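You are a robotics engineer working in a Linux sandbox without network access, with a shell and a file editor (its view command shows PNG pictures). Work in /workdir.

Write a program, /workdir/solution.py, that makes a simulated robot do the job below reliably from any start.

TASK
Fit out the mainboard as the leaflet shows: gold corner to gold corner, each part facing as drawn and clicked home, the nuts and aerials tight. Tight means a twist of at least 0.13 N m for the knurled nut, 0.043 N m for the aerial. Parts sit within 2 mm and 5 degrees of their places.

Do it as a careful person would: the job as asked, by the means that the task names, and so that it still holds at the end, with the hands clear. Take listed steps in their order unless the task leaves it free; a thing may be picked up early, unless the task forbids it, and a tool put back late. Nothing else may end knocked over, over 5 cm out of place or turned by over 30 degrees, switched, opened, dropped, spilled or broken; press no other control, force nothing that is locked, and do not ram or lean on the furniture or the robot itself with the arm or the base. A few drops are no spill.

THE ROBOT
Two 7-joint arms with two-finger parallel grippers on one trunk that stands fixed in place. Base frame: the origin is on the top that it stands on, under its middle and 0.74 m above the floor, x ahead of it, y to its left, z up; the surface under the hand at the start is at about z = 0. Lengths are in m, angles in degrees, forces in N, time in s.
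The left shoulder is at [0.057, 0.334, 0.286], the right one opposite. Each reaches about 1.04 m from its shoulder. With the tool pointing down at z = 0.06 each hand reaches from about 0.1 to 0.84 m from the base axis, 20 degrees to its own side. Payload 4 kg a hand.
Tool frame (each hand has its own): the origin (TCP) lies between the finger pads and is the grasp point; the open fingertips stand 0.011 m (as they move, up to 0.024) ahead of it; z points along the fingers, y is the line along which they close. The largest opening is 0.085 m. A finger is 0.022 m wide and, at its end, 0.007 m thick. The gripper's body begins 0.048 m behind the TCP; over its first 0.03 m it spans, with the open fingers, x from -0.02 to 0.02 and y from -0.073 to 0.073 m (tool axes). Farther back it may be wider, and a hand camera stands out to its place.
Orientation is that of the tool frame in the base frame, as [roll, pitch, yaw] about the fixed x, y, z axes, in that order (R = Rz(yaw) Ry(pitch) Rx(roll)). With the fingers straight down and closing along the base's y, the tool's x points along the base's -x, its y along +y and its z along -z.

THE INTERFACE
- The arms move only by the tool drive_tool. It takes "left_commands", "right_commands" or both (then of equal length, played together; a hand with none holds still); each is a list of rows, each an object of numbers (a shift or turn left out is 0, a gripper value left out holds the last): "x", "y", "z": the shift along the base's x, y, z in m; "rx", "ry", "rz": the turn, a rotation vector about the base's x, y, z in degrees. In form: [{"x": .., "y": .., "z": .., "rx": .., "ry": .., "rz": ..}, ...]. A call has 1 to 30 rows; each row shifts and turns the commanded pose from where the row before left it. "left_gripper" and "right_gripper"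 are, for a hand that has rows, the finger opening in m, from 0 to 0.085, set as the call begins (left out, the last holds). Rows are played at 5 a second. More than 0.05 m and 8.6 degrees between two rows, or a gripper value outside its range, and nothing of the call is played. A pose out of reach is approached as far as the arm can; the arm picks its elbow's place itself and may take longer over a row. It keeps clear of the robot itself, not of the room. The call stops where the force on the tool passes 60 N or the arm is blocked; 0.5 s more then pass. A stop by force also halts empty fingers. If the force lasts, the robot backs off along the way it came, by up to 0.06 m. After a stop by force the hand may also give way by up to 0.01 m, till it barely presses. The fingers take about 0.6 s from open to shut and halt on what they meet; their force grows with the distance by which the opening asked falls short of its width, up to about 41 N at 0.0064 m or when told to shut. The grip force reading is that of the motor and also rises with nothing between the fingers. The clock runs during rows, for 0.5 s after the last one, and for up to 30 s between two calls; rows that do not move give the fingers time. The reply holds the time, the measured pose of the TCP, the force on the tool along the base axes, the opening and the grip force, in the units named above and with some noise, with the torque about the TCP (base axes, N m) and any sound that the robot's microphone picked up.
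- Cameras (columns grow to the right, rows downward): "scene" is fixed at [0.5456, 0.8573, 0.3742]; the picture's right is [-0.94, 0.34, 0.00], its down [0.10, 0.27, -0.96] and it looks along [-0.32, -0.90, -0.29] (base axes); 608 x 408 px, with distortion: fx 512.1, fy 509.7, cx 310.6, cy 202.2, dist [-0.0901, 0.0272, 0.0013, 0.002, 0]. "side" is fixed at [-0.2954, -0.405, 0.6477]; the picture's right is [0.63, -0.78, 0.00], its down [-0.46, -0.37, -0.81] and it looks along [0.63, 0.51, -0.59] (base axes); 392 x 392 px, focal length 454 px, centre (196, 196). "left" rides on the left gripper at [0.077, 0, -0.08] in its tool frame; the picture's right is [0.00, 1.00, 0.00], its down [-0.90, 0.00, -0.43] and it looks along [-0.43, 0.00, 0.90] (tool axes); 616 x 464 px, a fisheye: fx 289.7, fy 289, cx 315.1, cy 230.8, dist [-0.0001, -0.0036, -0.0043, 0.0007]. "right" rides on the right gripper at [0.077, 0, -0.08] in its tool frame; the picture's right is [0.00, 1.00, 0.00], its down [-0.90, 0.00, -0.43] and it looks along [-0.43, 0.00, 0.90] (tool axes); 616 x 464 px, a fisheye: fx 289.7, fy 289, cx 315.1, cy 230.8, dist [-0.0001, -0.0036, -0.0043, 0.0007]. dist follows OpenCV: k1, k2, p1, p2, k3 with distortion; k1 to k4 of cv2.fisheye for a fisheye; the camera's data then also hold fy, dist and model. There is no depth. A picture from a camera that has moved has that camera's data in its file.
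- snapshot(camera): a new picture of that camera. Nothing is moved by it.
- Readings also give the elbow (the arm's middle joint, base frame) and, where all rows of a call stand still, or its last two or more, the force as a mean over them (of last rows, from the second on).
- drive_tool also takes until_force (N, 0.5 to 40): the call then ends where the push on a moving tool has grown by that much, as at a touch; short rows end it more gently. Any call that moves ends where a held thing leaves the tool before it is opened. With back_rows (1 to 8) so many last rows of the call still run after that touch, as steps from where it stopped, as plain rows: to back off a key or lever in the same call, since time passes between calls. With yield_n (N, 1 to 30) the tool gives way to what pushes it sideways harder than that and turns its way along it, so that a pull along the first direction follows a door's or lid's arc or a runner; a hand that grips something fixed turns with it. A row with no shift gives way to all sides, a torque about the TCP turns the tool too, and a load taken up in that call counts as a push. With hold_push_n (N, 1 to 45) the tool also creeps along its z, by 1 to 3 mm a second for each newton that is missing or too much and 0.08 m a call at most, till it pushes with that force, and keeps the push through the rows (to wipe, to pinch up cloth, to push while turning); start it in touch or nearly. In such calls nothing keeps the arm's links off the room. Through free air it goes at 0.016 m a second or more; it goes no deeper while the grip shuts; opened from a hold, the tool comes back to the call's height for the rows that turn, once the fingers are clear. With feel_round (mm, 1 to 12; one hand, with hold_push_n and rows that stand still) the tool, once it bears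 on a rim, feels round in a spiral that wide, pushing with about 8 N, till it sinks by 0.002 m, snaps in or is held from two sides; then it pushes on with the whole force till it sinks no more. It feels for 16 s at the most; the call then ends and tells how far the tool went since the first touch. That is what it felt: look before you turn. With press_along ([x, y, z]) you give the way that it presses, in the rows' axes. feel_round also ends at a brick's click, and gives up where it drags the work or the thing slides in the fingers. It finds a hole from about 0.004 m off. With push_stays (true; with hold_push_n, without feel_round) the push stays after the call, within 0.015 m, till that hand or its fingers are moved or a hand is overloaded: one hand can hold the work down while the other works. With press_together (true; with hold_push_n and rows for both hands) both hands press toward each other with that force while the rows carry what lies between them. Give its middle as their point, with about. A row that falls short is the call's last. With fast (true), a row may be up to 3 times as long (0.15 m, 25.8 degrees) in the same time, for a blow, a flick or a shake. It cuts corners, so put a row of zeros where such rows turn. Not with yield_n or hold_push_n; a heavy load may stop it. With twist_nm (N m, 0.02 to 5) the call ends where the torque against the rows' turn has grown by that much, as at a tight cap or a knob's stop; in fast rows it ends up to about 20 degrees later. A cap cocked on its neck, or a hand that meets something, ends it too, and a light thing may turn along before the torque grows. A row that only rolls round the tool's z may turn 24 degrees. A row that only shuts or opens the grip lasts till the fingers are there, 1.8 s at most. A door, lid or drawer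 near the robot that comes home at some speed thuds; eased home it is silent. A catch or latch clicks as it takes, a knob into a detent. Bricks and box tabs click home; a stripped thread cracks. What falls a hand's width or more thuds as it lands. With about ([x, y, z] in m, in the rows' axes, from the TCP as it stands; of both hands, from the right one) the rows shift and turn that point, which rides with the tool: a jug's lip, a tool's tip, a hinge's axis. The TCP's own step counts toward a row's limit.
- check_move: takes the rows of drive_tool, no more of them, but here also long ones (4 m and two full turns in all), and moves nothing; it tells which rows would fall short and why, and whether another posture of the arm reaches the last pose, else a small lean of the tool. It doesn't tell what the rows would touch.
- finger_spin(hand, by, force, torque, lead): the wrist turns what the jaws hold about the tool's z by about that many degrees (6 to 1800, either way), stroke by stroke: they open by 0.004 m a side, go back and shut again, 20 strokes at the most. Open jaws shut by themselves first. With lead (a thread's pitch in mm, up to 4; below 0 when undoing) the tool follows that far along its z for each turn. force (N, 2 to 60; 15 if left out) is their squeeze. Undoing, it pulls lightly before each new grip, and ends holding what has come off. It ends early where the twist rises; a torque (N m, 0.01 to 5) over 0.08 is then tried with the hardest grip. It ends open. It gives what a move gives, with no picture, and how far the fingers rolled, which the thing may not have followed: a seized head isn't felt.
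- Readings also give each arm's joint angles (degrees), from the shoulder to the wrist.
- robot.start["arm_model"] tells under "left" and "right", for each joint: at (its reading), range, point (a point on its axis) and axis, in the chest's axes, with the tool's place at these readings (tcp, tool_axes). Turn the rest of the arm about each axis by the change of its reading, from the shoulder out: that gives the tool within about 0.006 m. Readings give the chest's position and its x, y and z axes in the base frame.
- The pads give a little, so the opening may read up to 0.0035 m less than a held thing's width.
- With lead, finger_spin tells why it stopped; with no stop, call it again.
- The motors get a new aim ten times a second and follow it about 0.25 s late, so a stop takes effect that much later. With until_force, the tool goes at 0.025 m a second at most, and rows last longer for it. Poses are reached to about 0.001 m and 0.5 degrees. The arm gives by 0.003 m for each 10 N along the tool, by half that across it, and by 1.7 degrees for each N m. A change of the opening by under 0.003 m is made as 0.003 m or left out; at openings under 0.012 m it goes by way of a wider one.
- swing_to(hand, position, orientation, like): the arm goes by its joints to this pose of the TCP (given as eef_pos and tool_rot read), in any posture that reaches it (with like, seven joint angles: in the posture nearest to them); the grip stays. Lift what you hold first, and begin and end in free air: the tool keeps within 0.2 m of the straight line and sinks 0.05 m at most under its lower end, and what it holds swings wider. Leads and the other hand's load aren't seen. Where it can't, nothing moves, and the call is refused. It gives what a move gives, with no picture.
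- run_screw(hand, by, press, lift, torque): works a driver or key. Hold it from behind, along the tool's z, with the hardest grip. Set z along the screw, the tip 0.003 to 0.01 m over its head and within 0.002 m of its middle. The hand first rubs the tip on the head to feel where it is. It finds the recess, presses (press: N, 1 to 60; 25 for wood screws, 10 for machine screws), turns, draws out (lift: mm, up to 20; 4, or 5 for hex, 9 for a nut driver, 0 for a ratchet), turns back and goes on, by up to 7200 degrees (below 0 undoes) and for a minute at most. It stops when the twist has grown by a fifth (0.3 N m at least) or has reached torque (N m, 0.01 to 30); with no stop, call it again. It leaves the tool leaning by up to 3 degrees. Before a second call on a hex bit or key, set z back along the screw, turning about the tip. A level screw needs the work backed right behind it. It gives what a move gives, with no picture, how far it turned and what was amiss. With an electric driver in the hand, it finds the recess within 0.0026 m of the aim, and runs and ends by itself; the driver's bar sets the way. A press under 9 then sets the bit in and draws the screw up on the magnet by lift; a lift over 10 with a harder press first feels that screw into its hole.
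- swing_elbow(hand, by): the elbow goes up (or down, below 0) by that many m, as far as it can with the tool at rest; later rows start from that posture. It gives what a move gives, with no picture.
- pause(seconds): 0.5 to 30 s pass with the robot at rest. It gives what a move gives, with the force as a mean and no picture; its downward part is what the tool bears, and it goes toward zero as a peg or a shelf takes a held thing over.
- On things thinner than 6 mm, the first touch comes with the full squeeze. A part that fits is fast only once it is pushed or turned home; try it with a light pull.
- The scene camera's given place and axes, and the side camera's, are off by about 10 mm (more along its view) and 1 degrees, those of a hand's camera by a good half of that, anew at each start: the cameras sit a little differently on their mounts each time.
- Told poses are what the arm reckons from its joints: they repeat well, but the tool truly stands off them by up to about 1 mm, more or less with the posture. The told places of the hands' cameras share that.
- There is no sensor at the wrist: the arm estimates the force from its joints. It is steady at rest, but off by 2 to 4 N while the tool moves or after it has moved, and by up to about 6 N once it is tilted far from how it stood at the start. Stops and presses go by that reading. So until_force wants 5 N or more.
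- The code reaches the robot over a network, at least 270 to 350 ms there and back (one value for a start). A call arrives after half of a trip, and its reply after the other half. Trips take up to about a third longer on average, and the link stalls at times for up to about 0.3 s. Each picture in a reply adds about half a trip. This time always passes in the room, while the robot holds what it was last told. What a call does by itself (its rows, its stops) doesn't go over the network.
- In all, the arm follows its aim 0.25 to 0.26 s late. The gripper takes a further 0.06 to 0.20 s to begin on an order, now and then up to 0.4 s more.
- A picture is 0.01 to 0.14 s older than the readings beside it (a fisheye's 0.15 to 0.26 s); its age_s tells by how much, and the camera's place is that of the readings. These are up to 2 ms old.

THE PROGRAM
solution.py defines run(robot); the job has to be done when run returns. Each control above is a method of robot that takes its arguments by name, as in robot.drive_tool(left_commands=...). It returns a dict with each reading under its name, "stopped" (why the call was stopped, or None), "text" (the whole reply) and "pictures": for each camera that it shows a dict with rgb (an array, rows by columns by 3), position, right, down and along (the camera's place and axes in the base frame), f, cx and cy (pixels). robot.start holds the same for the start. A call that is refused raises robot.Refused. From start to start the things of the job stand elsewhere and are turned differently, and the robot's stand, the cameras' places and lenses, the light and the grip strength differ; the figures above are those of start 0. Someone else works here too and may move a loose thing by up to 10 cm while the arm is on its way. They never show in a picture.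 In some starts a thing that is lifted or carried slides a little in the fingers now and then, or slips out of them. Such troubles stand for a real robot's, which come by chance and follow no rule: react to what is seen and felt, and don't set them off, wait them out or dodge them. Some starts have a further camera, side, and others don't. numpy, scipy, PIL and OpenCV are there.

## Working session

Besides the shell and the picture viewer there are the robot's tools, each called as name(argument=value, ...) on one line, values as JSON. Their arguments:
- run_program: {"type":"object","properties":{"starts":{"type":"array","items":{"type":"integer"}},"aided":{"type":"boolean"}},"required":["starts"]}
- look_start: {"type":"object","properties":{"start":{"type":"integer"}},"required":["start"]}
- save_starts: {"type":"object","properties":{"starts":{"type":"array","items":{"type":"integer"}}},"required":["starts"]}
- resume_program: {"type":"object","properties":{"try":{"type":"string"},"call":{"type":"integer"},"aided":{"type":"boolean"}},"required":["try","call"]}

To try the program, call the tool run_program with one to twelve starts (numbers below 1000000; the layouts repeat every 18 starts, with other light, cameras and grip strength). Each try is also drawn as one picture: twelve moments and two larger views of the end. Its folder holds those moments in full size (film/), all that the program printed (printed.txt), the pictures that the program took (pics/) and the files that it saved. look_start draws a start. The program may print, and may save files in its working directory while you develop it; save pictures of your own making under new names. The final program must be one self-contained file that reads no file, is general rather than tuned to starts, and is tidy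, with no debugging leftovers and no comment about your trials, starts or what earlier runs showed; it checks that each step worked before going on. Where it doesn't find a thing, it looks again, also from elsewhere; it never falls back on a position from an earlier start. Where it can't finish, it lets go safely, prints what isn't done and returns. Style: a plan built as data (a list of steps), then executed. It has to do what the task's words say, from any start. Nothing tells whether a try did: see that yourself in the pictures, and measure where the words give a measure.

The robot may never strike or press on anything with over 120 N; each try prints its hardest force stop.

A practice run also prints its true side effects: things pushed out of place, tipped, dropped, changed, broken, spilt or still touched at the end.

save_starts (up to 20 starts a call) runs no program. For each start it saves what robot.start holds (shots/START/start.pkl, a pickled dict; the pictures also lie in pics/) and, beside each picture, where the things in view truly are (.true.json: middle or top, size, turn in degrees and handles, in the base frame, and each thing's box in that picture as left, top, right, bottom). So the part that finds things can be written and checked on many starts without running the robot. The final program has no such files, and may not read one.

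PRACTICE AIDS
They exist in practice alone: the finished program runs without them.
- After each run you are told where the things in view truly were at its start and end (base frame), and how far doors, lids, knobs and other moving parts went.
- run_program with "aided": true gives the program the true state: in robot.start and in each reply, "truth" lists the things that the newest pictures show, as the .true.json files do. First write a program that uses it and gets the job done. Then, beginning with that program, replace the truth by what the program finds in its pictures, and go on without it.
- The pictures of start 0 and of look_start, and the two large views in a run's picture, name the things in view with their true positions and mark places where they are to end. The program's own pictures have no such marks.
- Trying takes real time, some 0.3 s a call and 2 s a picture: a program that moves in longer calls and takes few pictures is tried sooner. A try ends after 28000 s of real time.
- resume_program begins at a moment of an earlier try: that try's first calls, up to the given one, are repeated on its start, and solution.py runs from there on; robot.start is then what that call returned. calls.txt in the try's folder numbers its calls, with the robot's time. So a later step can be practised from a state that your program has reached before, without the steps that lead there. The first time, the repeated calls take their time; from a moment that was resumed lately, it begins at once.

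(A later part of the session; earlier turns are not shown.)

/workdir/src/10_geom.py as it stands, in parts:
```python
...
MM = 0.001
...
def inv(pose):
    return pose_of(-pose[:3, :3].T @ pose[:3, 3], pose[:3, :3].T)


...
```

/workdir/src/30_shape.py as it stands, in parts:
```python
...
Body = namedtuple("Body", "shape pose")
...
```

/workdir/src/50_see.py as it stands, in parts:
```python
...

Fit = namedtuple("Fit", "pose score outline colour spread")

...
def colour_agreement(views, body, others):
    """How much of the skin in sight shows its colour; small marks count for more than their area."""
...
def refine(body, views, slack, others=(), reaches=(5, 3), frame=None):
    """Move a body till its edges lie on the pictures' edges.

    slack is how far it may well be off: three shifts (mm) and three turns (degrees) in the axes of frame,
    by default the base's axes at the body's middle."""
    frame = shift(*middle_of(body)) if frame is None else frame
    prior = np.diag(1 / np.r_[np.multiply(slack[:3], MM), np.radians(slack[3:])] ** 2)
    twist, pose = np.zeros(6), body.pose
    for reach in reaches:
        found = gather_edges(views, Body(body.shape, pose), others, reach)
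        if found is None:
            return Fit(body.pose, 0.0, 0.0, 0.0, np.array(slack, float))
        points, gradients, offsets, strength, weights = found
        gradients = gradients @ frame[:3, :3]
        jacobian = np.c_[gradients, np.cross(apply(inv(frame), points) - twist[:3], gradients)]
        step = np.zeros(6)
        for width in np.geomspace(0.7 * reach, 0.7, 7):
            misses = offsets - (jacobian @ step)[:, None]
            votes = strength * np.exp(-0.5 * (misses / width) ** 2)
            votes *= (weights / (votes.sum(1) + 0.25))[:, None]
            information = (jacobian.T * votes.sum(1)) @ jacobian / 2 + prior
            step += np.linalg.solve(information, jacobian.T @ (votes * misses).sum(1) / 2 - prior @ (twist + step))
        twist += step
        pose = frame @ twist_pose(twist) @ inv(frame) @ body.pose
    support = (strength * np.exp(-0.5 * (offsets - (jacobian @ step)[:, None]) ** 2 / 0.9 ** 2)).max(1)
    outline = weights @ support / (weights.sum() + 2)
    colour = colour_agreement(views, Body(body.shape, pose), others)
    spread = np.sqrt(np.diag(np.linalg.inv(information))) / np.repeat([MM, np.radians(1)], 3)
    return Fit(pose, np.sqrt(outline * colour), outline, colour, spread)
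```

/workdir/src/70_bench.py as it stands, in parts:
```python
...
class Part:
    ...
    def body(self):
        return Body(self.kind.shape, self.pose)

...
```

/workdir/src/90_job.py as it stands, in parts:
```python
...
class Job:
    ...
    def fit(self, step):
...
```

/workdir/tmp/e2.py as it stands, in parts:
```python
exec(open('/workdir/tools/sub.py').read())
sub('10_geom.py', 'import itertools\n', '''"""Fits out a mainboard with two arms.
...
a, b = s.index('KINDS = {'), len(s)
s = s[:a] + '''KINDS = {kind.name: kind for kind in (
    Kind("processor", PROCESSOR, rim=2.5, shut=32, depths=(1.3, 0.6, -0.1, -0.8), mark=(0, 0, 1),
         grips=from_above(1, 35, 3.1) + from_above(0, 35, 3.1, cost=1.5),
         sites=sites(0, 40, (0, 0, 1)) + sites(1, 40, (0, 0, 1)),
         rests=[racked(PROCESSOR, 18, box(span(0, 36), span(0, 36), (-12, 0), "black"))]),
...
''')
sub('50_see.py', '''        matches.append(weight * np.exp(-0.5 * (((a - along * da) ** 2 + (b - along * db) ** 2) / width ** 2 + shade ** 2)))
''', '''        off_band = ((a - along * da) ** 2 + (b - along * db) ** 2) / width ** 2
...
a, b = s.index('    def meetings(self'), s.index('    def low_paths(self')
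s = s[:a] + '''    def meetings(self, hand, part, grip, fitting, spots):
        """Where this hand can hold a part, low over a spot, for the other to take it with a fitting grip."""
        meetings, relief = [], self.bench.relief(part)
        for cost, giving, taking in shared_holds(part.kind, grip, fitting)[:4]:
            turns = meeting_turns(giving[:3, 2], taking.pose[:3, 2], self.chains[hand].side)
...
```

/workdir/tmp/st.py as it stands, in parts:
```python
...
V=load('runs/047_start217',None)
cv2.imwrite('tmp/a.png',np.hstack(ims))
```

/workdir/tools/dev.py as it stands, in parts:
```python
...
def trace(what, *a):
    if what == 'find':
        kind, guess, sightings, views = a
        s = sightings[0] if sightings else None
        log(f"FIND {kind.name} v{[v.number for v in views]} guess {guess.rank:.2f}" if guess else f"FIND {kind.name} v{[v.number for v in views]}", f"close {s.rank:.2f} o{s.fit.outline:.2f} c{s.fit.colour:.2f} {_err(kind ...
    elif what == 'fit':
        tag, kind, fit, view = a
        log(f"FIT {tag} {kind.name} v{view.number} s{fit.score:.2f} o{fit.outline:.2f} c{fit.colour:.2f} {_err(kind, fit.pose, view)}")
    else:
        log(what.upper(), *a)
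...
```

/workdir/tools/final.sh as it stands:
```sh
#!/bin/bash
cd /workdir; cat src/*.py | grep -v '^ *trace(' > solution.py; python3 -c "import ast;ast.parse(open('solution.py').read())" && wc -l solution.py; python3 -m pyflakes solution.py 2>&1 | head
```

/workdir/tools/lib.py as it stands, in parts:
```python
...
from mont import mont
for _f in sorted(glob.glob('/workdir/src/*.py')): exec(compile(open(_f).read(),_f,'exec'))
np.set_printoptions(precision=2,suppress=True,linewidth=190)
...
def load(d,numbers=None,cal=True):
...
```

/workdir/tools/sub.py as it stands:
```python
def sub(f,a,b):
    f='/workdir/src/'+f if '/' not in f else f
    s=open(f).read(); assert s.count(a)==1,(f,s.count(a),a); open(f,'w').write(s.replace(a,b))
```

```bash
cd /workdir; cat > tools/lint.py <<'E'
import ast, builtins, symtable, collections, re
src=open('/workdir/solution.py').read(); tree=ast.parse(src)
top=symtable.symtable(src,'s','exec')
defined={s.get_name() for s in top.get_symbols() if s.is_assigned() or s.is_imported() or s.is_namespace()}
used=set()
def walk(t):
    for s in t.get_symbols():
        if s.is_referenced() and (t is top or s.is_global()):
            used.add(s.get_name())
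            if s.get_name() not in defined and not hasattr(builtins,s.get_name()): print('undefined',s.get_name(),'in',t.get_name())
    for c in t.get_children(): walk(c)
walk(top)
print('unused globals',defined-used)
attrs=collections.Counter(n.attr for n in ast.walk(tree) if isinstance(n,ast.Attribute) and isinstance(n.ctx,ast.Load))
for c in [n for n in tree.body if isinstance(n,ast.ClassDef)]:
    for f in c.body:
        if isinstance(f,ast.FunctionDef) and not attrs[f.name] and not f.name.startswith('__'): print('unused method',c.name,f.name)
        if isinstance(f,ast.AnnAssign) and not attrs[f.target.id]: print('unused field',c.name,f.target.id)
print('unused attrs',{n.attr for n in ast.walk(tree) if isinstance(n,ast.Attribute) and isinstance(n.ctx,ast.Store) and not attrs[n.attr]})
for m in re.finditer(r'namedtuple\("(\w+)", "([^"]+)"',src):
    print(m[1],[f for f in m[2].split() if not attrs[f]])
for f in [n for n in ast.walk(tree) if isinstance(n,ast.FunctionDef)]:
    st={n.id for n in ast.walk(f) if isinstance(n,ast.Name) and isinstance(n.ctx,ast.Store)}|{a.arg for a in f.args.args}
    ld={n.id for n in ast.walk(f) if isinstance(n,ast.Name) and isinstance(n.ctx,ast.Load)}
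    if st-ld-{'_'}: print('unused local',f.name,st-ld-{'_'})
E
python3 tools/lint.py; cat tools/evp.py; cat tools/ev.py
```

```text
unused globals {'run'}
unused method Job lay
unused method Job click
unused method Job screw
unused attrs set()
Prism []
Edges []
Skin []
Body []
Site []
Rest []
Fit ['spread']
Sighting []
Pick []
Meeting ['taker']
Way []
Step []
"offline picks for found drops: python3 tools/evp.py glob [cases]"
exec(open('/workdir/tools/lost.py').read())
import multiprocessing as mp
C=cases(*sorted(sum((glob.glob('runs/'+g) for g in sys.argv[1].split(',')),[])))
MOVES=("drag","push")
def one(k):
    c=C[k]; b,p,L=restore(c['d'],c['n'])
    if not os.path.exists(f'tmp/ev{k}.pkl'): return f'{k} -'
    p.pose=pickle.load(open(f'tmp/ev{k}.pkl','rb')); b.heights[footprint([p.body])]=0; t0=time.process_time()
    P=Planner(b).picks(p,L['seat'])
    return f"{k:2d} {p.kind.name[:6]} {(middle_of(p.body)*1000).round()} n{len(P)} "+" | ".join(f"{q.aim} {q.cost:.1f} ({q.way.cost:.1f}) {q.way.hand[0]} w{q.way.grip.width*1000:.0f} {(q.then.place-p.pose)[:2,3]*1000 if q.aim in MOVES else str()}" for q in P[:3])+f" {time.process_time()-t0:.0f}s"
if __name__=='__main__':
    with mp.Pool(2) as P:
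        for o in P.imap(one,list(map(int,sys.argv[2:])) or range(len(C))): print(o,flush=True)
"offline check of finding dropped parts: python3 tools/ev.py glob [case numbers]"
exec(open('/workdir/tools/lost.py').read())
import multiprocessing as mp
cv2.setNumThreads(1)
C=cases(*sorted(sum((glob.glob('runs/'+g) for g in sys.argv[1].split(',')),[])))
def one(k):
    c=C[k]; t0=time.process_time()
    b,p,L,A,K,t,V=setup(c); kind=p.kind; T=np.array(t['centre'])
    rests=anyhow(kind) if 'anyhow' in globals() else kind.tumbled(0, (2, 3)) + [rest for floor in (0.008, 0.019, 0.032, 0.06) for rest in kind.tumbled(floor, (6, 14))]
    point=np.r_[p.lost_near[:2],0.02]
    G=b.sightings(p,rests,A[:4],point,0.15)
    def d(s): return np.linalg.norm((apply(s.fit.pose,kind.shape.middle)-T)[:2])*1000
    good=[i for i,s in enumerate(G) if d(s)<15]
    out=f"{k:2d} {c['name']:18s} z{T[2]*1000:3.0f} t{t['tilt']:4.0f} | "+(f"#{good[0]} r{G[good[0]].rank:.2f} e%4.1f %4.0f"%err(p,G[good[0]].fit.pose,t) if good else 'MISS               ')+f" other {max([s.rank for s in G if d(s)>=15],default=0):.2f}"
    near=[vs for vs in K if np.linalg.norm((np.mean([v.tool[:3,3] for v in vs],0)-T)[:2])<0.06]
    if near:
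        S=b.sightings(p,rests,near[0]+A[:4],apply(G[good[0]].fit.pose,kind.shape.middle) if good else T,0.025)
        if S:
            b.adopt(p,S[0],near[0]+A[:4]); out+=f" | close r{S[0].rank:.2f} e%4.1f %4.0f"%err(p,p.pose,t)+f" yaw {(yaw_of(p.pose)-t['yaw']+180)%360-180:4.0f}"
            alt=[s for s in S if max(abs(np.array(err(p,s.fit.pose,t)))/[4,12])<1]
            out+=f" (true r{alt[0].rank:.2f})" if alt else " (true none)"
            pickle.dump(p.pose,open(f'tmp/ev{k}.pkl','wb'))
    return out+f" {time.process_time()-t0:.0f}s"
if __name__=='__main__':
    with mp.Pool(2) as P:
        for o in P.imap(one,list(map(int,sys.argv[2:])) or range(len(C))): print(o,flush=True)
```

```bash
cd /workdir; export OMP_NUM_THREADS=1 OPENBLAS_NUM_THREADS=1; cat > tmp/e3.py <<'E'
exec(open('/workdir/tools/sub.py').read())
sub('50_see.py','"pose score outline colour spread"','"pose score"')
sub('50_see.py','return Fit(body.pose, 0.0, 0.0, 0.0, np.array(slack, float))','return Fit(body.pose, 0.0)')
sub('50_see.py','''    colour = colour_agreement(views, Body(body.shape, pose), others)
    spread = np.sqrt(np.diag(np.linalg.inv(information))) / np.repeat([MM, np.radians(1)], 3)
    return Fit(pose, np.sqrt(outline * colour), outline, colour, spread)
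''','''    return Fit(pose, np.sqrt(outline * colour_agreement(views, Body(body.shape, pose), others)))
''')
sub('/workdir/tools/dev.py',' o{s.fit.outline:.2f} c{s.fit.colour:.2f}','')
sub('/workdir/tools/dev.py',' o{fit.outline:.2f} c{fit.colour:.2f}','')
E
python3 tmp/e3.py; sed -i "s#glob.glob('/workdir/src/\*.py')#glob.glob('/workdir/'+__import__('os').environ.get('SRC','src')+'/*.py')#" tools/lib.py; head -5 tools/lib.py
sed -i 's/^def one(k):$/def one(k):\n    globals()["CHANCE"]=np.random.default_rng(k)/' tools/evp.py tools/ev.py
(SRC=src_048 timeout 250 python3 tools/evp.py '043_*' 0 1 2 3 4 5 6 7 8 9 | sed 's/ [0-9]*s$//' > tmp/p_old.txt; timeout 250 python3 tools/evp.py '043_*' 0 1 2 3 4 5 6 7 8 9 | sed 's/ [0-9]*s$//' > tmp/p_new.txt); diff tmp/p_old.txt tmp/p_new.txt && cut -c1-170 tmp/p_new.txt
```

```text
import glob,pickle,sys,time
sys.path.insert(0,'/workdir/tools')
from mont import mont
for _f in sorted(glob.glob('/workdir/'+__import__('os').environ.get('SRC','src')+'/*.py')): exec(compile(open(_f).read(),_f,'exec'))
np.set_printoptions(precision=2,suppress=True,linewidth=190)
0 -
1 -
2 -
3 -
4 -
5 -
 6 memory [328.  61.  31.] n6 push 18.8 (4.4) l w0 [59.94  2.59] | push 22.2 (7.0) l w0 [-119.89   -5.18] | push 22.5 (7.5) l w0 [-84.92  -3.67]
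 7 memory [314. 139.  34.] n2 push 31.2 (2.2) r w0 [34.84  3.35] | drag 36.9 (7.9) l w0 [-21.2  -21.23]
8 -
9 -
```

```bash
cd /workdir; export OMP_NUM_THREADS=1 OPENBLAS_NUM_THREADS=1; (SRC=src_048 timeout 280 python3 tools/ev.py '043_*' 0 1 2 3 4 5 8 9 | sed 's/ [0-9]*s$//' > tmp/e_old.txt; timeout 280 python3 tools/ev.py '043_*' 0 1 2 3 4 5 8 9 | sed 's/ [0-9]*s$//' > tmp/e_new.txt); diff tmp/e_old.txt tmp/e_new.txt && cut -c1-170 tmp/e_new.txt
```

```text
 0 043_103/47 proces  z 13 t  32 | #0 r0.59 e 1.0    3 other 0.26 | close r0.58 e 1.0    3 yaw   -1 (true r0.58)
 1 043_103/98 proces  z 10 t  23 | #0 r0.61 e 0.7    4 other 0.00 | close r0.62 e 0.6    3 yaw   -0 (true r0.62)
 2 043_103/125 heat s z 19 t   0 | #0 r0.62 e 1.6    1 other 0.23 | close r0.64 e 1.2    0 yaw    0 (true r0.64)
 3 043_103/140 knurle z 32 t   0 | #0 r0.68 e 2.2    8 other 0.36 | close r0.68 e 0.8    0 yaw -102 (true r0.68)
 4 043_103/155 knurle z 14 t 180 | #0 r0.62 e 0.7   -0 other 0.30 | close r0.62 e 0.6   -0 yaw  -59 (true r0.62)
 5 043_103/170 fan    z  8 t   0 | #0 r0.55 e 1.9    2 other 0.42 | close r0.58 e 1.0    0 yaw  -90 (true r0.58)
 8 043_103/396 power  z  5 t  90 | #0 r0.62 e 1.4    1 other 0.25 | close r0.61 e 1.1    0 yaw   36 (true r0.61)
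 9 043_103/411 graphi z 23 t 103 | #0 r0.76 e 1.0   -1 other 0.56 | close r0.75 e 1.0   -1 yaw   -0 (true r0.75)
```

```bash
cd /workdir; export OMP_NUM_THREADS=1 OPENBLAS_NUM_THREADS=1; (SRC=src_048 timeout 250 python3 tools/evp.py '043_*' 0 1 2 3 4 5 8 9 | sed 's/ [0-9]*s$//' > tmp/p_old.txt; timeout 250 python3 tools/evp.py '043_*' 0 1 2 3 4 5 8 9 | sed 's/ [0-9]*s$//' > tmp/p_new.txt); diff tmp/p_old.txt tmp/p_new.txt && cut -c1-170 tmp/p_new.txt
```

```text
 0 proces [427. -26.  12.] n12 drag 7.1 (0.1) r w0 [   0. -120.] | push 11.7 (1.3) l w0 [  -2.15 -119.98] | push 13.0 (1.4) l w0 [ -1.53 -84.99]
 1 proces [426. -65.  10.] n4 fit 7.2 (4.8) l w35  | fit 8.0 (4.6) r w35  | fit 8.2 (5.8) l w35 
 2 heat s [ 146. -113.   20.] n56 fit 1.5 (1.5) l w54  | fit 1.5 (1.5) l w54  | fit 1.5 (1.5) l w54 
 3 knurle [291.  50.  32.] n48 fit 0.1 (0.0) l w20  | fit 0.1 (0.0) l w20  | fit 0.1 (0.0) l w20 
 4 knurle [ 288. -164.   14.] n13 pass 12.1 (1.0) r w13  | pass 12.1 (1.0) r w13  | pass 12.1 (1.0) r w13 
 5 fan [134.  35.   7.] n24 fit 2.4 (1.3) l w50  | fit 2.4 (1.3) l w50  | fit 2.5 (1.3) l w50 
 8 power  [191. 102.   4.] n8 pass 7.1 (1.4) r w51  | pass 7.2 (1.4) r w51  | pass 7.5 (1.4) r w51 
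 9 graphi [436.  66.  22.] n17 drag 13.5 (0.0) l w0 [ 20.57 -21.84] | push 13.7 (0.0) l w0 [  -9.24 -119.64] | push 13.9 (0.0) l w0 [ -6.55 -84.75]
```

```bash
cd /workdir; bash tools/final.sh | head -1; python3 tools/lint.py | head -2; grep -c 'trace\|open(' solution.py; cp solution.py final_048.py; rm -rf src_048; cp -r src src_048
```

```text
2230 solution.py
unused globals {'run'}
unused method Job lay
0
```

run_program(starts=[218,219,220,221,222,223])

```text
start 218: the program ran to its end; ended at 2310 s after 910 calls; force stops 0; side effects: none; picture: runs/048_start218/film.png
truly, at the start (base frame, m): mainboard test stand middle [0.307, 0.047, 0.021], turned -95.0 degrees; processor middle [0.468, -0.031, 0.021], turned -90.0 degrees; heat sink middle [0.387, -0.2, 0.019], turned 35.0 degrees; memory module middle [0.293, 0.224, 0.023], turned -90.0 degrees; memory module middle [0.293, 0.266, 0.023], turned -90.0 degrees; graphics card middle [0.462, 0.073, 0.04], turned -90.0 degrees; power module middle [0.52, 0.354, 0.005], turned -93.0 degrees; solid-state drive middle [0.273, 0.31, 0.056], turned -90.0 degrees; boot stick middle [0.359, 0.308, 0.027], turned -90.0 degrees; small fan middle [0.118, -0.189, 0.008], turned -114.0 degrees; knurled nut middle [0.189, -0.144, 0.01], turned -148.0 degrees; aerial middle [0.443, 0.27, 0.041], turned -90.0 degrees; knurled nut middle [0.145, -0.022, 0.01], turned -100.0 degrees; aerial middle [0.418, 0.314, 0.041], turned -90.0 degrees; display module middle [0.426, 0.48, 0.007], turned -90.0 degrees; control board middle [0.486, 0.56, 0.008], turned -90.0 degrees
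truly, at the end (base frame, m): mainboard test stand middle [0.307, 0.048, 0.021], turned -95.0 degrees; processor middle [0.328, 0.108, 0.025], turned -95.0 degrees; heat sink middle [0.327, 0.108, 0.047], turned -94.0 degrees; memory module middle [0.319, 0.047, 0.037], turned -95.0 degrees; memory module middle [0.317, 0.022, 0.037], turned -94.0 degrees; graphics card middle [0.232, 0.107, 0.054], turned -95.0 degrees; power module middle [0.336, -0.017, 0.039], turned -94.0 degrees; solid-state drive middle [0.338, -0.065, 0.06], turned -95.0 degrees; boot stick middle [0.243, -0.057, 0.043], turned -95.0 degrees; small fan middle [0.327, 0.108, 0.067], turned 176.0 degrees; knurled nut middle [0.27, 0.113, 0.047], turned -114.0 degrees; aerial middle [0.377, 0.157, 0.069], turned -63.0 degrees; knurled nut middle [0.385, 0.104, 0.047], turned 130.0 degrees; aerial middle [0.304, 0.163, 0.069], turned 6.0 degrees; transformer middle [0.363, 0.587, 0.019], turned -90.0 degrees; air filter middle [0.298, 0.54, 0.01], turned -90.0 degrees
knurled nut: it cannot be taken there with this grip
knurled nut: it cannot be taken there with this grip
All parts are fitted.

start 219: the program ran to its end; ended at 3656 s after 1516 calls; force stops 0; side effects: none; picture: runs/048_start219/film.png
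truly, at the start (base frame, m): mainboard test stand middle [0.303, -0.059, 0.021], turned -91.0 degrees; processor middle [0.47, -0.133, 0.021], turned -95.0 degrees; heat sink middle [0.087, -0.155, 0.019], turned 169.0 degrees; memory module middle [0.293, 0.124, 0.023], turned -90.0 degrees; memory module middle [0.293, 0.166, 0.023], turned -90.0 degrees; graphics card middle [0.462, -0.027, 0.04], turned -90.0 degrees; power module middle [0.344, 0.267, 0.005], turned -107.0 degrees; solid-state drive middle [0.273, 0.21, 0.056], turned -90.0 degrees; boot stick middle [0.359, 0.208, 0.027], turned -90.0 degrees; small fan middle [0.283, -0.252, 0.008], turned 71.0 degrees; knurled nut middle [0.442, -0.216, 0.01], turned 119.0 degrees; aerial middle [0.443, 0.17, 0.041], turned -90.0 degrees; knurled nut middle [0.159, -0.007, 0.01], turned -84.0 degrees; aerial middle [0.418, 0.214, 0.041], turned -90.0 degrees; display module middle [0.426, 0.38, 0.007], turned -90.0 degrees; small pump middle [0.363, 0.385, 0.018], turned -90.0 degrees
truly, at the end (base frame, m): mainboard test stand middle [0.302, -0.059, 0.021], turned -91.0 degrees; processor middle [0.319, 0.003, 0.025], turned -91.0 degrees; heat sink middle [0.319, 0.003, 0.047], turned -91.0 degrees; memory module middle [0.314, -0.059, 0.037], turned -91.0 degrees; memory module middle [0.314, -0.084, 0.037], turned -91.0 degrees; graphics card middle [0.224, -0.005, 0.054], turned -91.0 degrees; power module middle [0.337, -0.123, 0.039], turned 90.0 degrees; solid-state drive middle [0.341, -0.17, 0.06], turned -90.0 degrees; boot stick middle [0.246, -0.169, 0.043], turned -91.0 degrees; small fan middle [0.319, 0.003, 0.067], turned -1.0 degrees; knurled nut middle [0.261, 0.003, 0.047],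 turned 73.0 degrees; aerial middle [0.292, 0.055, 0.069], turned -117.0 degrees; knurled nut middle [0.377, 0.002, 0.047], turned 162.0 degrees; aerial middle [0.366, 0.054, 0.069], turned 32.0 degrees; transformer middle [0.363, 0.487, 0.019], turned -90.0 degrees; relay middle [0.298, 0.497, 0.01], turned -90.0 degrees
knurled nut: stopped in row 10 (right hand): the held thing left the tool
knurled nut: stopped in row 6 (right hand): the held thing left the tool
knurled nut: stopped in row 6 (right hand): the held thing left the tool
knurled nut: stopped in row 6 (right hand): the held thing left the tool
knurled nut: stopped in row 15 (left hand): the held thing left the tool
knurled nut: stopped in row 16 (left hand): the held thing left the tool
power module: the hands cannot meet
power module: stopped in row 8 (left hand): the held thing left the tool
All parts are fitted.

start 220: the program ran to its end; ended at 2531 s after 986 calls; force stops 0; side effects: none; picture: runs/048_start220/film.png
truly, at the start (base frame, m): mainboard test stand middle [0.275, -0.005, 0.021], turned -92.0 degrees; processor middle [0.468, -0.081, 0.021], turned -90.0 degrees; heat sink middle [0.283, -0.242, 0.019], turned -93.0 degrees; memory module middle [0.293, 0.174, 0.023], turned -90.0 degrees; memory module middle [0.293, 0.216, 0.023], turned -90.0 degrees; graphics card middle [0.462, 0.023, 0.04], turned -90.0 degrees; power module middle [0.487, 0.341, 0.005], turned 119.0 degrees; solid-state drive middle [0.273, 0.26, 0.056], turned -90.0 degrees; boot stick middle [0.359, 0.258, 0.027], turned -90.0 degrees; small fan middle [0.41, -0.218, 0.008], turned 126.0 degrees; knurled nut middle [0.492, -0.283, 0.01], turned -165.0 degrees; aerial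 middle [0.443, 0.22, 0.041], turned -90.0 degrees; knurled nut middle [0.144, -0.201, 0.01], turned -44.0 degrees; aerial middle [0.418, 0.264, 0.041], turned -90.0 degrees; mainboard leaflet middle [0.615, -0.017, 0.133], turned -90.0 degrees; timer knob middle [0.298, 0.377, 0.007], turned -90.0 degrees
truly, at the end (base frame, m): mainboard test stand middle [0.274, -0.004, 0.021], turned -91.0 degrees; processor middle [0.292, 0.057, 0.025], turned -91.0 degrees; heat sink middle [0.292, 0.057, 0.047], turned -91.0 degrees; memory module middle [0.286, -0.004, 0.037], turned -91.0 degrees; memory module middle [0.286, -0.029, 0.037], turned -92.0 degrees; graphics card middle [0.197, 0.051, 0.054], turned -91.0 degrees; power module middle [0.308, -0.068, 0.039], turned -91.0 degrees; solid-state drive middle [0.312, -0.115, 0.06], turned -91.0 degrees; boot stick middle [0.217, -0.113, 0.043], turned -91.0 degrees; small fan middle [0.292, 0.057, 0.067], turned 89.0 degrees; knurled nut middle [0.234, 0.059, 0.047], turned -25.0 degrees; aerial middle [0.265, 0.11, 0.069], turned -40.0 degrees; knurled nut middle [0.35, 0.056, 0.047], turned -139.0 degrees; aerial middle [0.339, 0.108, 0.069], turned 94.0 degrees; transformer middle [0.363, 0.537, 0.019], turned -90.0 degrees; relay middle [0.298, 0.547, 0.01], turned -90.0 degrees
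knurled nut: the fingers did not get it
knurled nut: it is no longer where it was
All parts are fitted.

start 221: the program ran to its end; ended at 2314 s after 939 calls; force stops 0; side effects: none; picture: runs/048_start221/film.png
truly, at the start (base frame, m): mainboard test stand middle [0.186, -0.009, 0.021], turned -102.0 degrees; processor middle [0.418, -0.081, 0.021], turned -90.0 degrees; heat sink middle [0.233, -0.217, 0.019], turned -92.0 degrees; memory module middle [0.243, 0.174, 0.023], turned -90.0 degrees; memory module middle [0.243, 0.216, 0.023], turned -90.0 degrees; graphics card middle [0.412, 0.023, 0.04], turned -90.0 degrees; power module middle [0.49, 0.305, 0.005], turned -64.0 degrees; solid-state drive middle [0.223, 0.26, 0.056], turned -90.0 degrees; boot stick middle [0.309, 0.258, 0.027], turned -90.0 degrees; small fan middle [0.427, -0.281, 0.008], turned 106.0 degrees; knurled nut middle [0.368, -0.223, 0.01], turned -92.0 degrees; aerial middle [0.393, 0.22, 0.041], turned -90.0 degrees; knurled nut middle [0.338, -0.107, 0.01], turned -126.0 degrees; aerial middle [0.368, 0.264, 0.041], turned -90.0 degrees; mainboard leaflet middle [0.562, -0.01, 0.133], turned -91.0 degrees; torn diaphragm middle [0.278, -0.358, 0.007], turned -90.0 degrees
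truly, at the end (base frame, m): mainboard test stand middle [0.186, -0.008, 0.021], turned -102.0 degrees; processor middle [0.214, 0.049, 0.025], turned -103.0 degrees; heat sink middle [0.214, 0.049, 0.047], turned 78.0 degrees; memory module middle [0.197, -0.011, 0.037], turned -102.0 degrees; memory module middle [0.192, -0.035, 0.037], turned -102.0 degrees; graphics card middle [0.12, 0.061, 0.054], turned -102.0 degrees; power module middle [0.206, -0.077, 0.039], turned -102.0 degrees; solid-state drive middle [0.201, -0.124, 0.06], turned -102.0 degrees; boot stick middle [0.109, -0.104, 0.043], turned -100.0 degrees; small fan middle [0.214, 0.049, 0.067], turned 168.0 degrees; knurled nut middle [0.271, 0.037, 0.047], turned 90.0 degrees; aerial middle [0.198, 0.106, 0.069], turned -159.0 degrees; knurled nut middle [0.158, 0.061, 0.047], turned 86.0 degrees; aerial middle [0.27, 0.09, 0.069], turned 78.0 degrees; transformer middle [0.313, 0.537, 0.019], turned -90.0 degrees; pump leaflet middle [0.527, -0.58, 0.133], turned -90.0 degrees
graphics card: stopped in row 4 (left hand): the held thing left the tool
All parts are fitted.

start 222: the program ran to its end; ended at 2265 s after 866 calls; force stops 0; side effects: none; picture: runs/048_start222/film.png
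truly, at the start (base frame, m): mainboard test stand middle [0.33, 0.124, 0.021], turned -89.0 degrees; processor middle [0.468, 0.069, 0.021], turned -90.0 degrees; heat sink middle [0.311, -0.073, 0.019], turned -94.0 degrees; memory module middle [0.293, 0.324, 0.023], turned -90.0 degrees; memory module middle [0.293, 0.366, 0.023], turned -90.0 degrees; graphics card middle [0.462, 0.173, 0.04], turned -90.0 degrees; power module middle [0.14, 0.117, 0.005], turned -180.0 degrees; solid-state drive middle [0.273, 0.41, 0.056], turned -90.0 degrees; boot stick middle [0.359, 0.408, 0.027], turned -90.0 degrees; small fan middle [0.435, -0.09, 0.008], turned 99.0 degrees; knurled nut middle [0.13, 0.178, 0.01], turned 70.0 degrees; aerial middle [0.443, 0.37, 0.041], turned -90.0 degrees; knurled nut middle [0.203, -0.032, 0.01], turned -95.0 degrees; aerial middle [0.418, 0.414, 0.041], turned -90.0 degrees; display module middle [0.426, 0.58, 0.007], turned -90.0 degrees; mainboard leaflet middle [0.618, 0.135, 0.133], turned -90.0 degrees
truly, at the end (base frame, m): mainboard test stand middle [0.33, 0.125, 0.021], turned -88.0 degrees; processor middle [0.344, 0.187, 0.025], turned -89.0 degrees; heat sink middle [0.345, 0.187, 0.047], turned -88.0 degrees; memory module middle [0.342, 0.125, 0.037], turned -88.0 degrees; memory module middle [0.342, 0.1, 0.037], turned -89.0 degrees; graphics card middle [0.249, 0.176, 0.054], turned -89.0 degrees; power module middle [0.366, 0.063, 0.039], turned -88.0 degrees; solid-state drive middle [0.373, 0.016, 0.06], turned -89.0 degrees; boot stick middle [0.278, 0.013, 0.043], turned -88.0 degrees; small fan middle [0.345, 0.187, 0.067], turned 91.0 degrees; knurled nut middle [0.402, 0.189, 0.047], turned 124.0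 degrees; aerial middle [0.388, 0.241, 0.069], turned 11.0 degrees; knurled nut middle [0.286, 0.186, 0.047], turned 11.0 degrees; aerial middle [0.314, 0.238, 0.069], turned -171.0 degrees; air valve middle [0.298, 0.585, 0.018], turned -90.0 degrees; small pump middle [0.363, 0.585, 0.018], turned -90.0 degrees
All parts are fitted.

start 223: the program ran to its end; ended at 3222 s after 1298 calls; force stops 0; side effects: none; picture: runs/048_start223/film.png
truly, at the start (base frame, m): mainboard test stand middle [0.235, -0.003, 0.021], turned -172.0 degrees; processor middle [0.468, -0.031, 0.021], turned -90.0 degrees; heat sink middle [0.403, -0.195, 0.019], turned -66.0 degrees; memory module middle [0.293, 0.224, 0.023], turned -90.0 degrees; memory module middle [0.293, 0.266, 0.023], turned -90.0 degrees; graphics card middle [0.462, 0.073, 0.04], turned -90.0 degrees; power module middle [0.15, 0.206, 0.005], turned -106.0 degrees; solid-state drive middle [0.273, 0.31, 0.056], turned -90.0 degrees; boot stick middle [0.359, 0.308, 0.027], turned -90.0 degrees; small fan middle [0.483, -0.095, 0.008], turned -84.0 degrees; knurled nut middle [0.07, -0.191, 0.01], turned 47.0 degrees; aerial middle [0.443, 0.27, 0.041], turned -90.0 degrees; knurled nut middle [0.289, -0.162, 0.01], turned -42.0 degrees; aerial middle [0.418, 0.314, 0.041], turned -90.0 degrees; mainboard leaflet middle [0.622, 0.04, 0.133], turned -90.0 degrees; torn diaphragm middle [0.328, -0.308, 0.007], turned -90.0 degrees
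truly, at the end (base frame, m): mainboard test stand middle [0.234, -0.003, 0.021], turned -172.0 degrees; processor middle [0.298, -0.01, 0.025], turned -172.0 degrees; heat sink middle [0.298, -0.01, 0.047], turned -172.0 degrees; memory module middle [0.236, -0.015, 0.037], turned -172.0 degrees; memory module middle [0.211, -0.019, 0.037], turned -172.0 degrees; graphics card middle [0.276, 0.082, 0.054], turned -172.0 degrees; power module middle [0.177, -0.047, 0.039], turned -172.0 degrees; solid-state drive middle [0.131, -0.058, 0.06], turned -172.0 degrees; boot stick middle [0.118, 0.036, 0.043], turned -172.0 degrees; small fan middle [0.298, -0.01, 0.067], turned -172.0 degrees; knurled nut middle [0.306, -0.068, 0.047], turned 176.0 degrees; aerial middle [0.356, -0.048, 0.069], turned -55.0 degrees; knurled nut middle [0.29, 0.047, 0.047], turned 134.0 degrees; aerial middle [0.346, 0.025, 0.069], turned 59.0 degrees; transformer middle [0.363, 0.587, 0.019], turned -90.0 degrees; air filter middle [0.298, 0.54, 0.01], turned -90.0 degrees
processor: stopped in row 14 (right hand): the held thing left the tool
knurled nut: stopped in row 22 (left hand): the held thing left the tool
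knurled nut: stopped in row 9 (left hand): the held thing left the tool
power module: stopped in row 23 (right hand): the held thing left the tool
drive: stopped in row 9 (left hand): the held thing left the tool
drive: it is no longer where it was
All parts are fitted.
```

```bash
cd /workdir; ls runs/048_start219 runs/048_start219/pics | head -20; wc -l runs/048_start219/calls.txt; grep -n "left the tool" runs/048_start219/calls.txt | cut -c1-300; sed -n 200,206p runs/048_start219/calls.txt | cut -c1-300
```

```text
runs/048_start219:
calls.txt
film
film.png
pics
printed.txt
solution.py

runs/048_start219/pics:
000_left.json
000_left.png
000_right.json
000_right.png
000_scene.json
000_scene.png
000_side.json
000_side.png
009_left.json
009_left.png
017_left.json
1516 runs/048_start219/calls.txt
200 440.9 s snapshot
201 442.8 s drive_tool
202 449.9 s swing_to
203 450.4 s check_move
204 452.3 s drive_tool
205 453.7 s pause
206 454.0 s snapshot
```

```bash
cd /workdir; python3 - <<'E'
import re
L=[l.split() for l in open('runs/048_start219/calls.txt')]
ab={'drive_tool':'d','swing_to':'S','check_move':'c','pause':'','snapshot':'P','finger_spin':'F'}
out=''
for l in L[200:1100]:
    k=ab.get(l[3],l[3]); out+=(f"P{l[0]} " if k=='P' else k)
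print(out)
print(set(len(l) for l in L))
E
cat runs/048_start219/printed.txt | head -20; cat runs/048_start219/pics/009_left.json | head -30
```

```text
dScdP206 dScdP212 dScdP218 dScdP224 dScdP230 dSScdP237 dScdP243 dScdP249 dScdP255 dSdcdP262 dddddddddddccdP278 ddddP284 dddddddP293 dSSdcdP301 dddddddddccdP315 ddddP321 ddddP327 dSSdcdP335 dddddddddddccddddSdcdP358 ScdP363 dSSdcdP371 dScdP377 dSScdP384 dScdP390 dScdP396 dScdP402 dSdcdP409 dddddddddddSdcdP426 ScdP431 dSScdP438 dScdP444 dSScdP451 dScdP457 dScdP463 dScdP469 dSdcdP476 ddddddddddccdP491 ddddddddSdcdP505 dddddddddddccdP521 ddddddddSdcdP535 dddddddddccdP549 ddddddSdcdP561 ddddddddddddddSdcdP581 ScdP586 dSScdP593 dScdP599 dSScdP606 dScdP612 dScdP618 dScdP624 dSdcdP631 dddddddddddccdP647 dddddSdcdP658 ScdP663 dSScdP670 dScdP676 dSScdP683 dScdP689 ScdP694 dScdP700 dSdcdP707 dddddddccdSdccddP725 P727 dddddddddddddSccddddSdcdP753 ScdP758 ScdP763 dScdP769 dScdP775 dSSdcdP783 dScdP789 dScdP795 dSdcdP802 ddddddddddccddSdccddP824 P826 ddddddddddSccddddSdcdP849 ScdP854 ScdP859 dScdP865 dScdP871 dSSdcdP879 dScdP885 dScdP891 dSdcdP898 ddddddddccddSdccddP918 P920 dddddddddddddSccddP940 dP943 ddddFFFFddP955 dSdcdP962 dScdP968 dSSdcdP976 ddddddddddccdSdccddP997 P999 ddddddddddddSccdP1017 ddddP1023 dddddFFFFddP1036 dSSdcdP1044 dddddddddddccdP1060 ddddP1066 ddddddddP1076 dSSdcdP1084 ddddddddccdP1097 ddd
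{4}
knurled nut: stopped in row 10 (right hand): the held thing left the tool
knurled nut: stopped in row 6 (right hand): the held thing left the tool
knurled nut: stopped in row 6 (right hand): the held thing left the tool
knurled nut: stopped in row 6 (right hand): the held thing left the tool
knurled nut: stopped in row 15 (left hand): the held thing left the tool
knurled nut: stopped in row 16 (left hand): the held thing left the tool
power module: the hands cannot meet
power module: stopped in row 8 (left hand): the held thing left the tool
All parts are fitted.
{"position": [0.5072, 0.3602, 0.3384], "right": [-0.0017, -1.0, 0.0003], "down": [-0.9004, 0.0016, 0.435], "along": [-0.435, 0.0005, -0.9004], "f": 289.7, "cx": 315.1, "cy": 230.8, "fy": 289.0, "dist": [-0.0001, -0.0036, -0.0043, 0.0007], "model": "fisheye", "age_s": 0.205}
```

```bash
cd /workdir; cat > tools/pics.py <<'E'
"montage of a run's pictures: pics.py rundir n n n ..."
import sys,glob,cv2,numpy as np,json
d=sys.argv[1]; ims=[]
for n in sys.argv[2:]:
    f=sorted(glob.glob(f'{d}/pics/{int(n):03d}_*.png'))[0]; im=cv2.imread(f); j=json.load(open(f[:-3]+'json'))
    im=cv2.resize(im[70:400,150:480],(310,310),interpolation=cv2.INTER_AREA)
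    cv2.putText(im,f.split('/')[-1][:-4]+' '+str(np.round(np.array(j['position'])*1000).astype(int)),(3,14),0,0.45,(0,0,255),1); ims.append(im)
while len(ims)%5: ims.append(ims[0]*0)
cv2.imwrite('tmp/a.png',np.vstack([np.hstack(ims[i:i+5]) for i in range(0,len(ims),5)]))
E
python3 tools/pics.py runs/048_start219 335 402 409 469 476 491 505 521 535 549 561 631 647 707 727 802 826 898 920 976
```

```text
Traceback (most recent call last):
  File "/workdir/tools/pics.py", line 5, in <module>
    f=sorted(glob.glob(f'{d}/pics/{int(n):03d}_*.png'))[0]; im=cv2.imread(f); j=json.load(open(f[:-3]+'json'))
      ~~~~~~~~~~~~~~~~~~~~~~~~~~~~~~~~~~~~~~~~~~~~~~~~~^^^
IndexError: list index out of range
```

View /workdir/tmp/a.png

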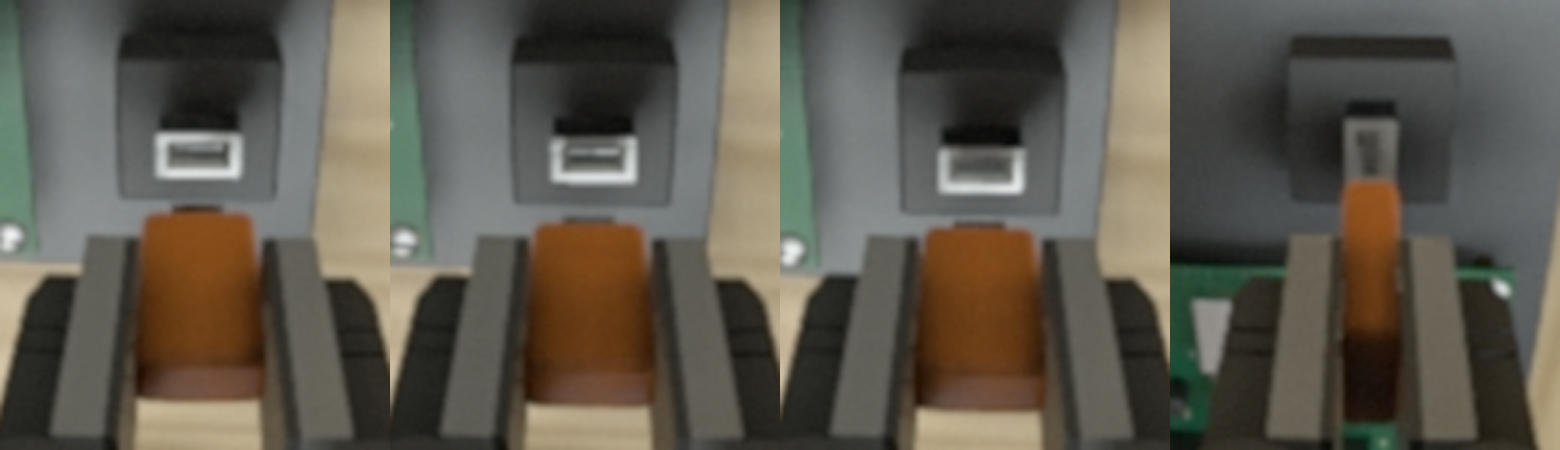

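```bash
cd /workdir; ls runs/048_start219/pics/*.png | xargs -n1 basename | tr '\n' ' ' | sed 's/.png//g' | cut -c1-1700
```

```text
000_left 000_right 000_scene 000_side 009_left 017_left 024_left 030_left 038_left 045_left 053_left 060_left 070_right 077_right 084_right 090_right 098_right 1005_left 1008_left 1022_left 1029_left 1035_left 1043_right 105_right 1064_left 1066_right 1085_left 1091_left 1105_left 1113_right 1129_right 112_right 1135_right 1145_right 1154_left 1167_left 1173_left 1183_left 1190_left 119_right 1206_left 1210_left 1220_left 1228_left 1245_left 1260_left 1265_left 126_right 1272_left 1294_left 1299_left 1305_left 1310_left 1318_right 1324_right 1331_left 1337_left 133_right 1344_left 1368_right 1370_left 1390_right 1393_right 139_right 1403_right 1410_right 1426_right 1432_right 1444_right 1450_right 1467_right 146_right 1473_right 1483_right 1491_left 1506_left 1512_left 1522_left 1528_left 1537_left 153_right 1543_left 1553_left 1560_left 1572_left 1575_left 1590_left 161_left 169_right 176_right 184_left 191_left 197_left 204_left 211_left 217_left 224_left 230_left 237_left 244_left 250_left 257_left 263_left 269_left 277_right 284_right 290_right 297_right 304_right 321_right 327_right 336_right 345_left 360_left 366_left 372_left 381_right 405_right 410_right 419_left 425_left 432_right 438_right 445_right 451_right 459_right 476_right 481_right 489_left 495_left 502_right 508_right 515_right 521_right 528_right 544_right 559_right 575_right 590_right 604_right 617_right 637_right 642_right 650_left 656_left 663_right 669_right 675_right 682_right 689_right 705_right 717_right 722_right 729_left 735_left 742_right 748_right 754_right 760_right 767_right 785_left 787_right 814_left 819_left 824_left 830_left 837_left 845_right 851_right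 857_right 864_right 887_left 889_
```

```bash
cd /workdir; sed -i "s#    f=sorted(glob.glob(f'{d}/pics/{int(n):03d}_\*.png'))\[0\]; #    f=F[S.index(int(n))]; #; s#^d=sys.argv\[1\]; ims=\[\]#d=sys.argv[1]; ims=[]; F=sorted(glob.glob(d+'/pics/*.png'),key=lambda f:int(f.split('/')[-1].split('_')[0]))[4:]; S=[int(l.split()[0]) for l in open(d+'/calls.txt') if 'snapshot' in l]#" tools/pics.py; python3 tools/pics.py runs/048_start219 335 402 409 469 476 491 505 521 535 549 561 631 647 707 727 802 826 898 920 976
```

```text
(no output)
```

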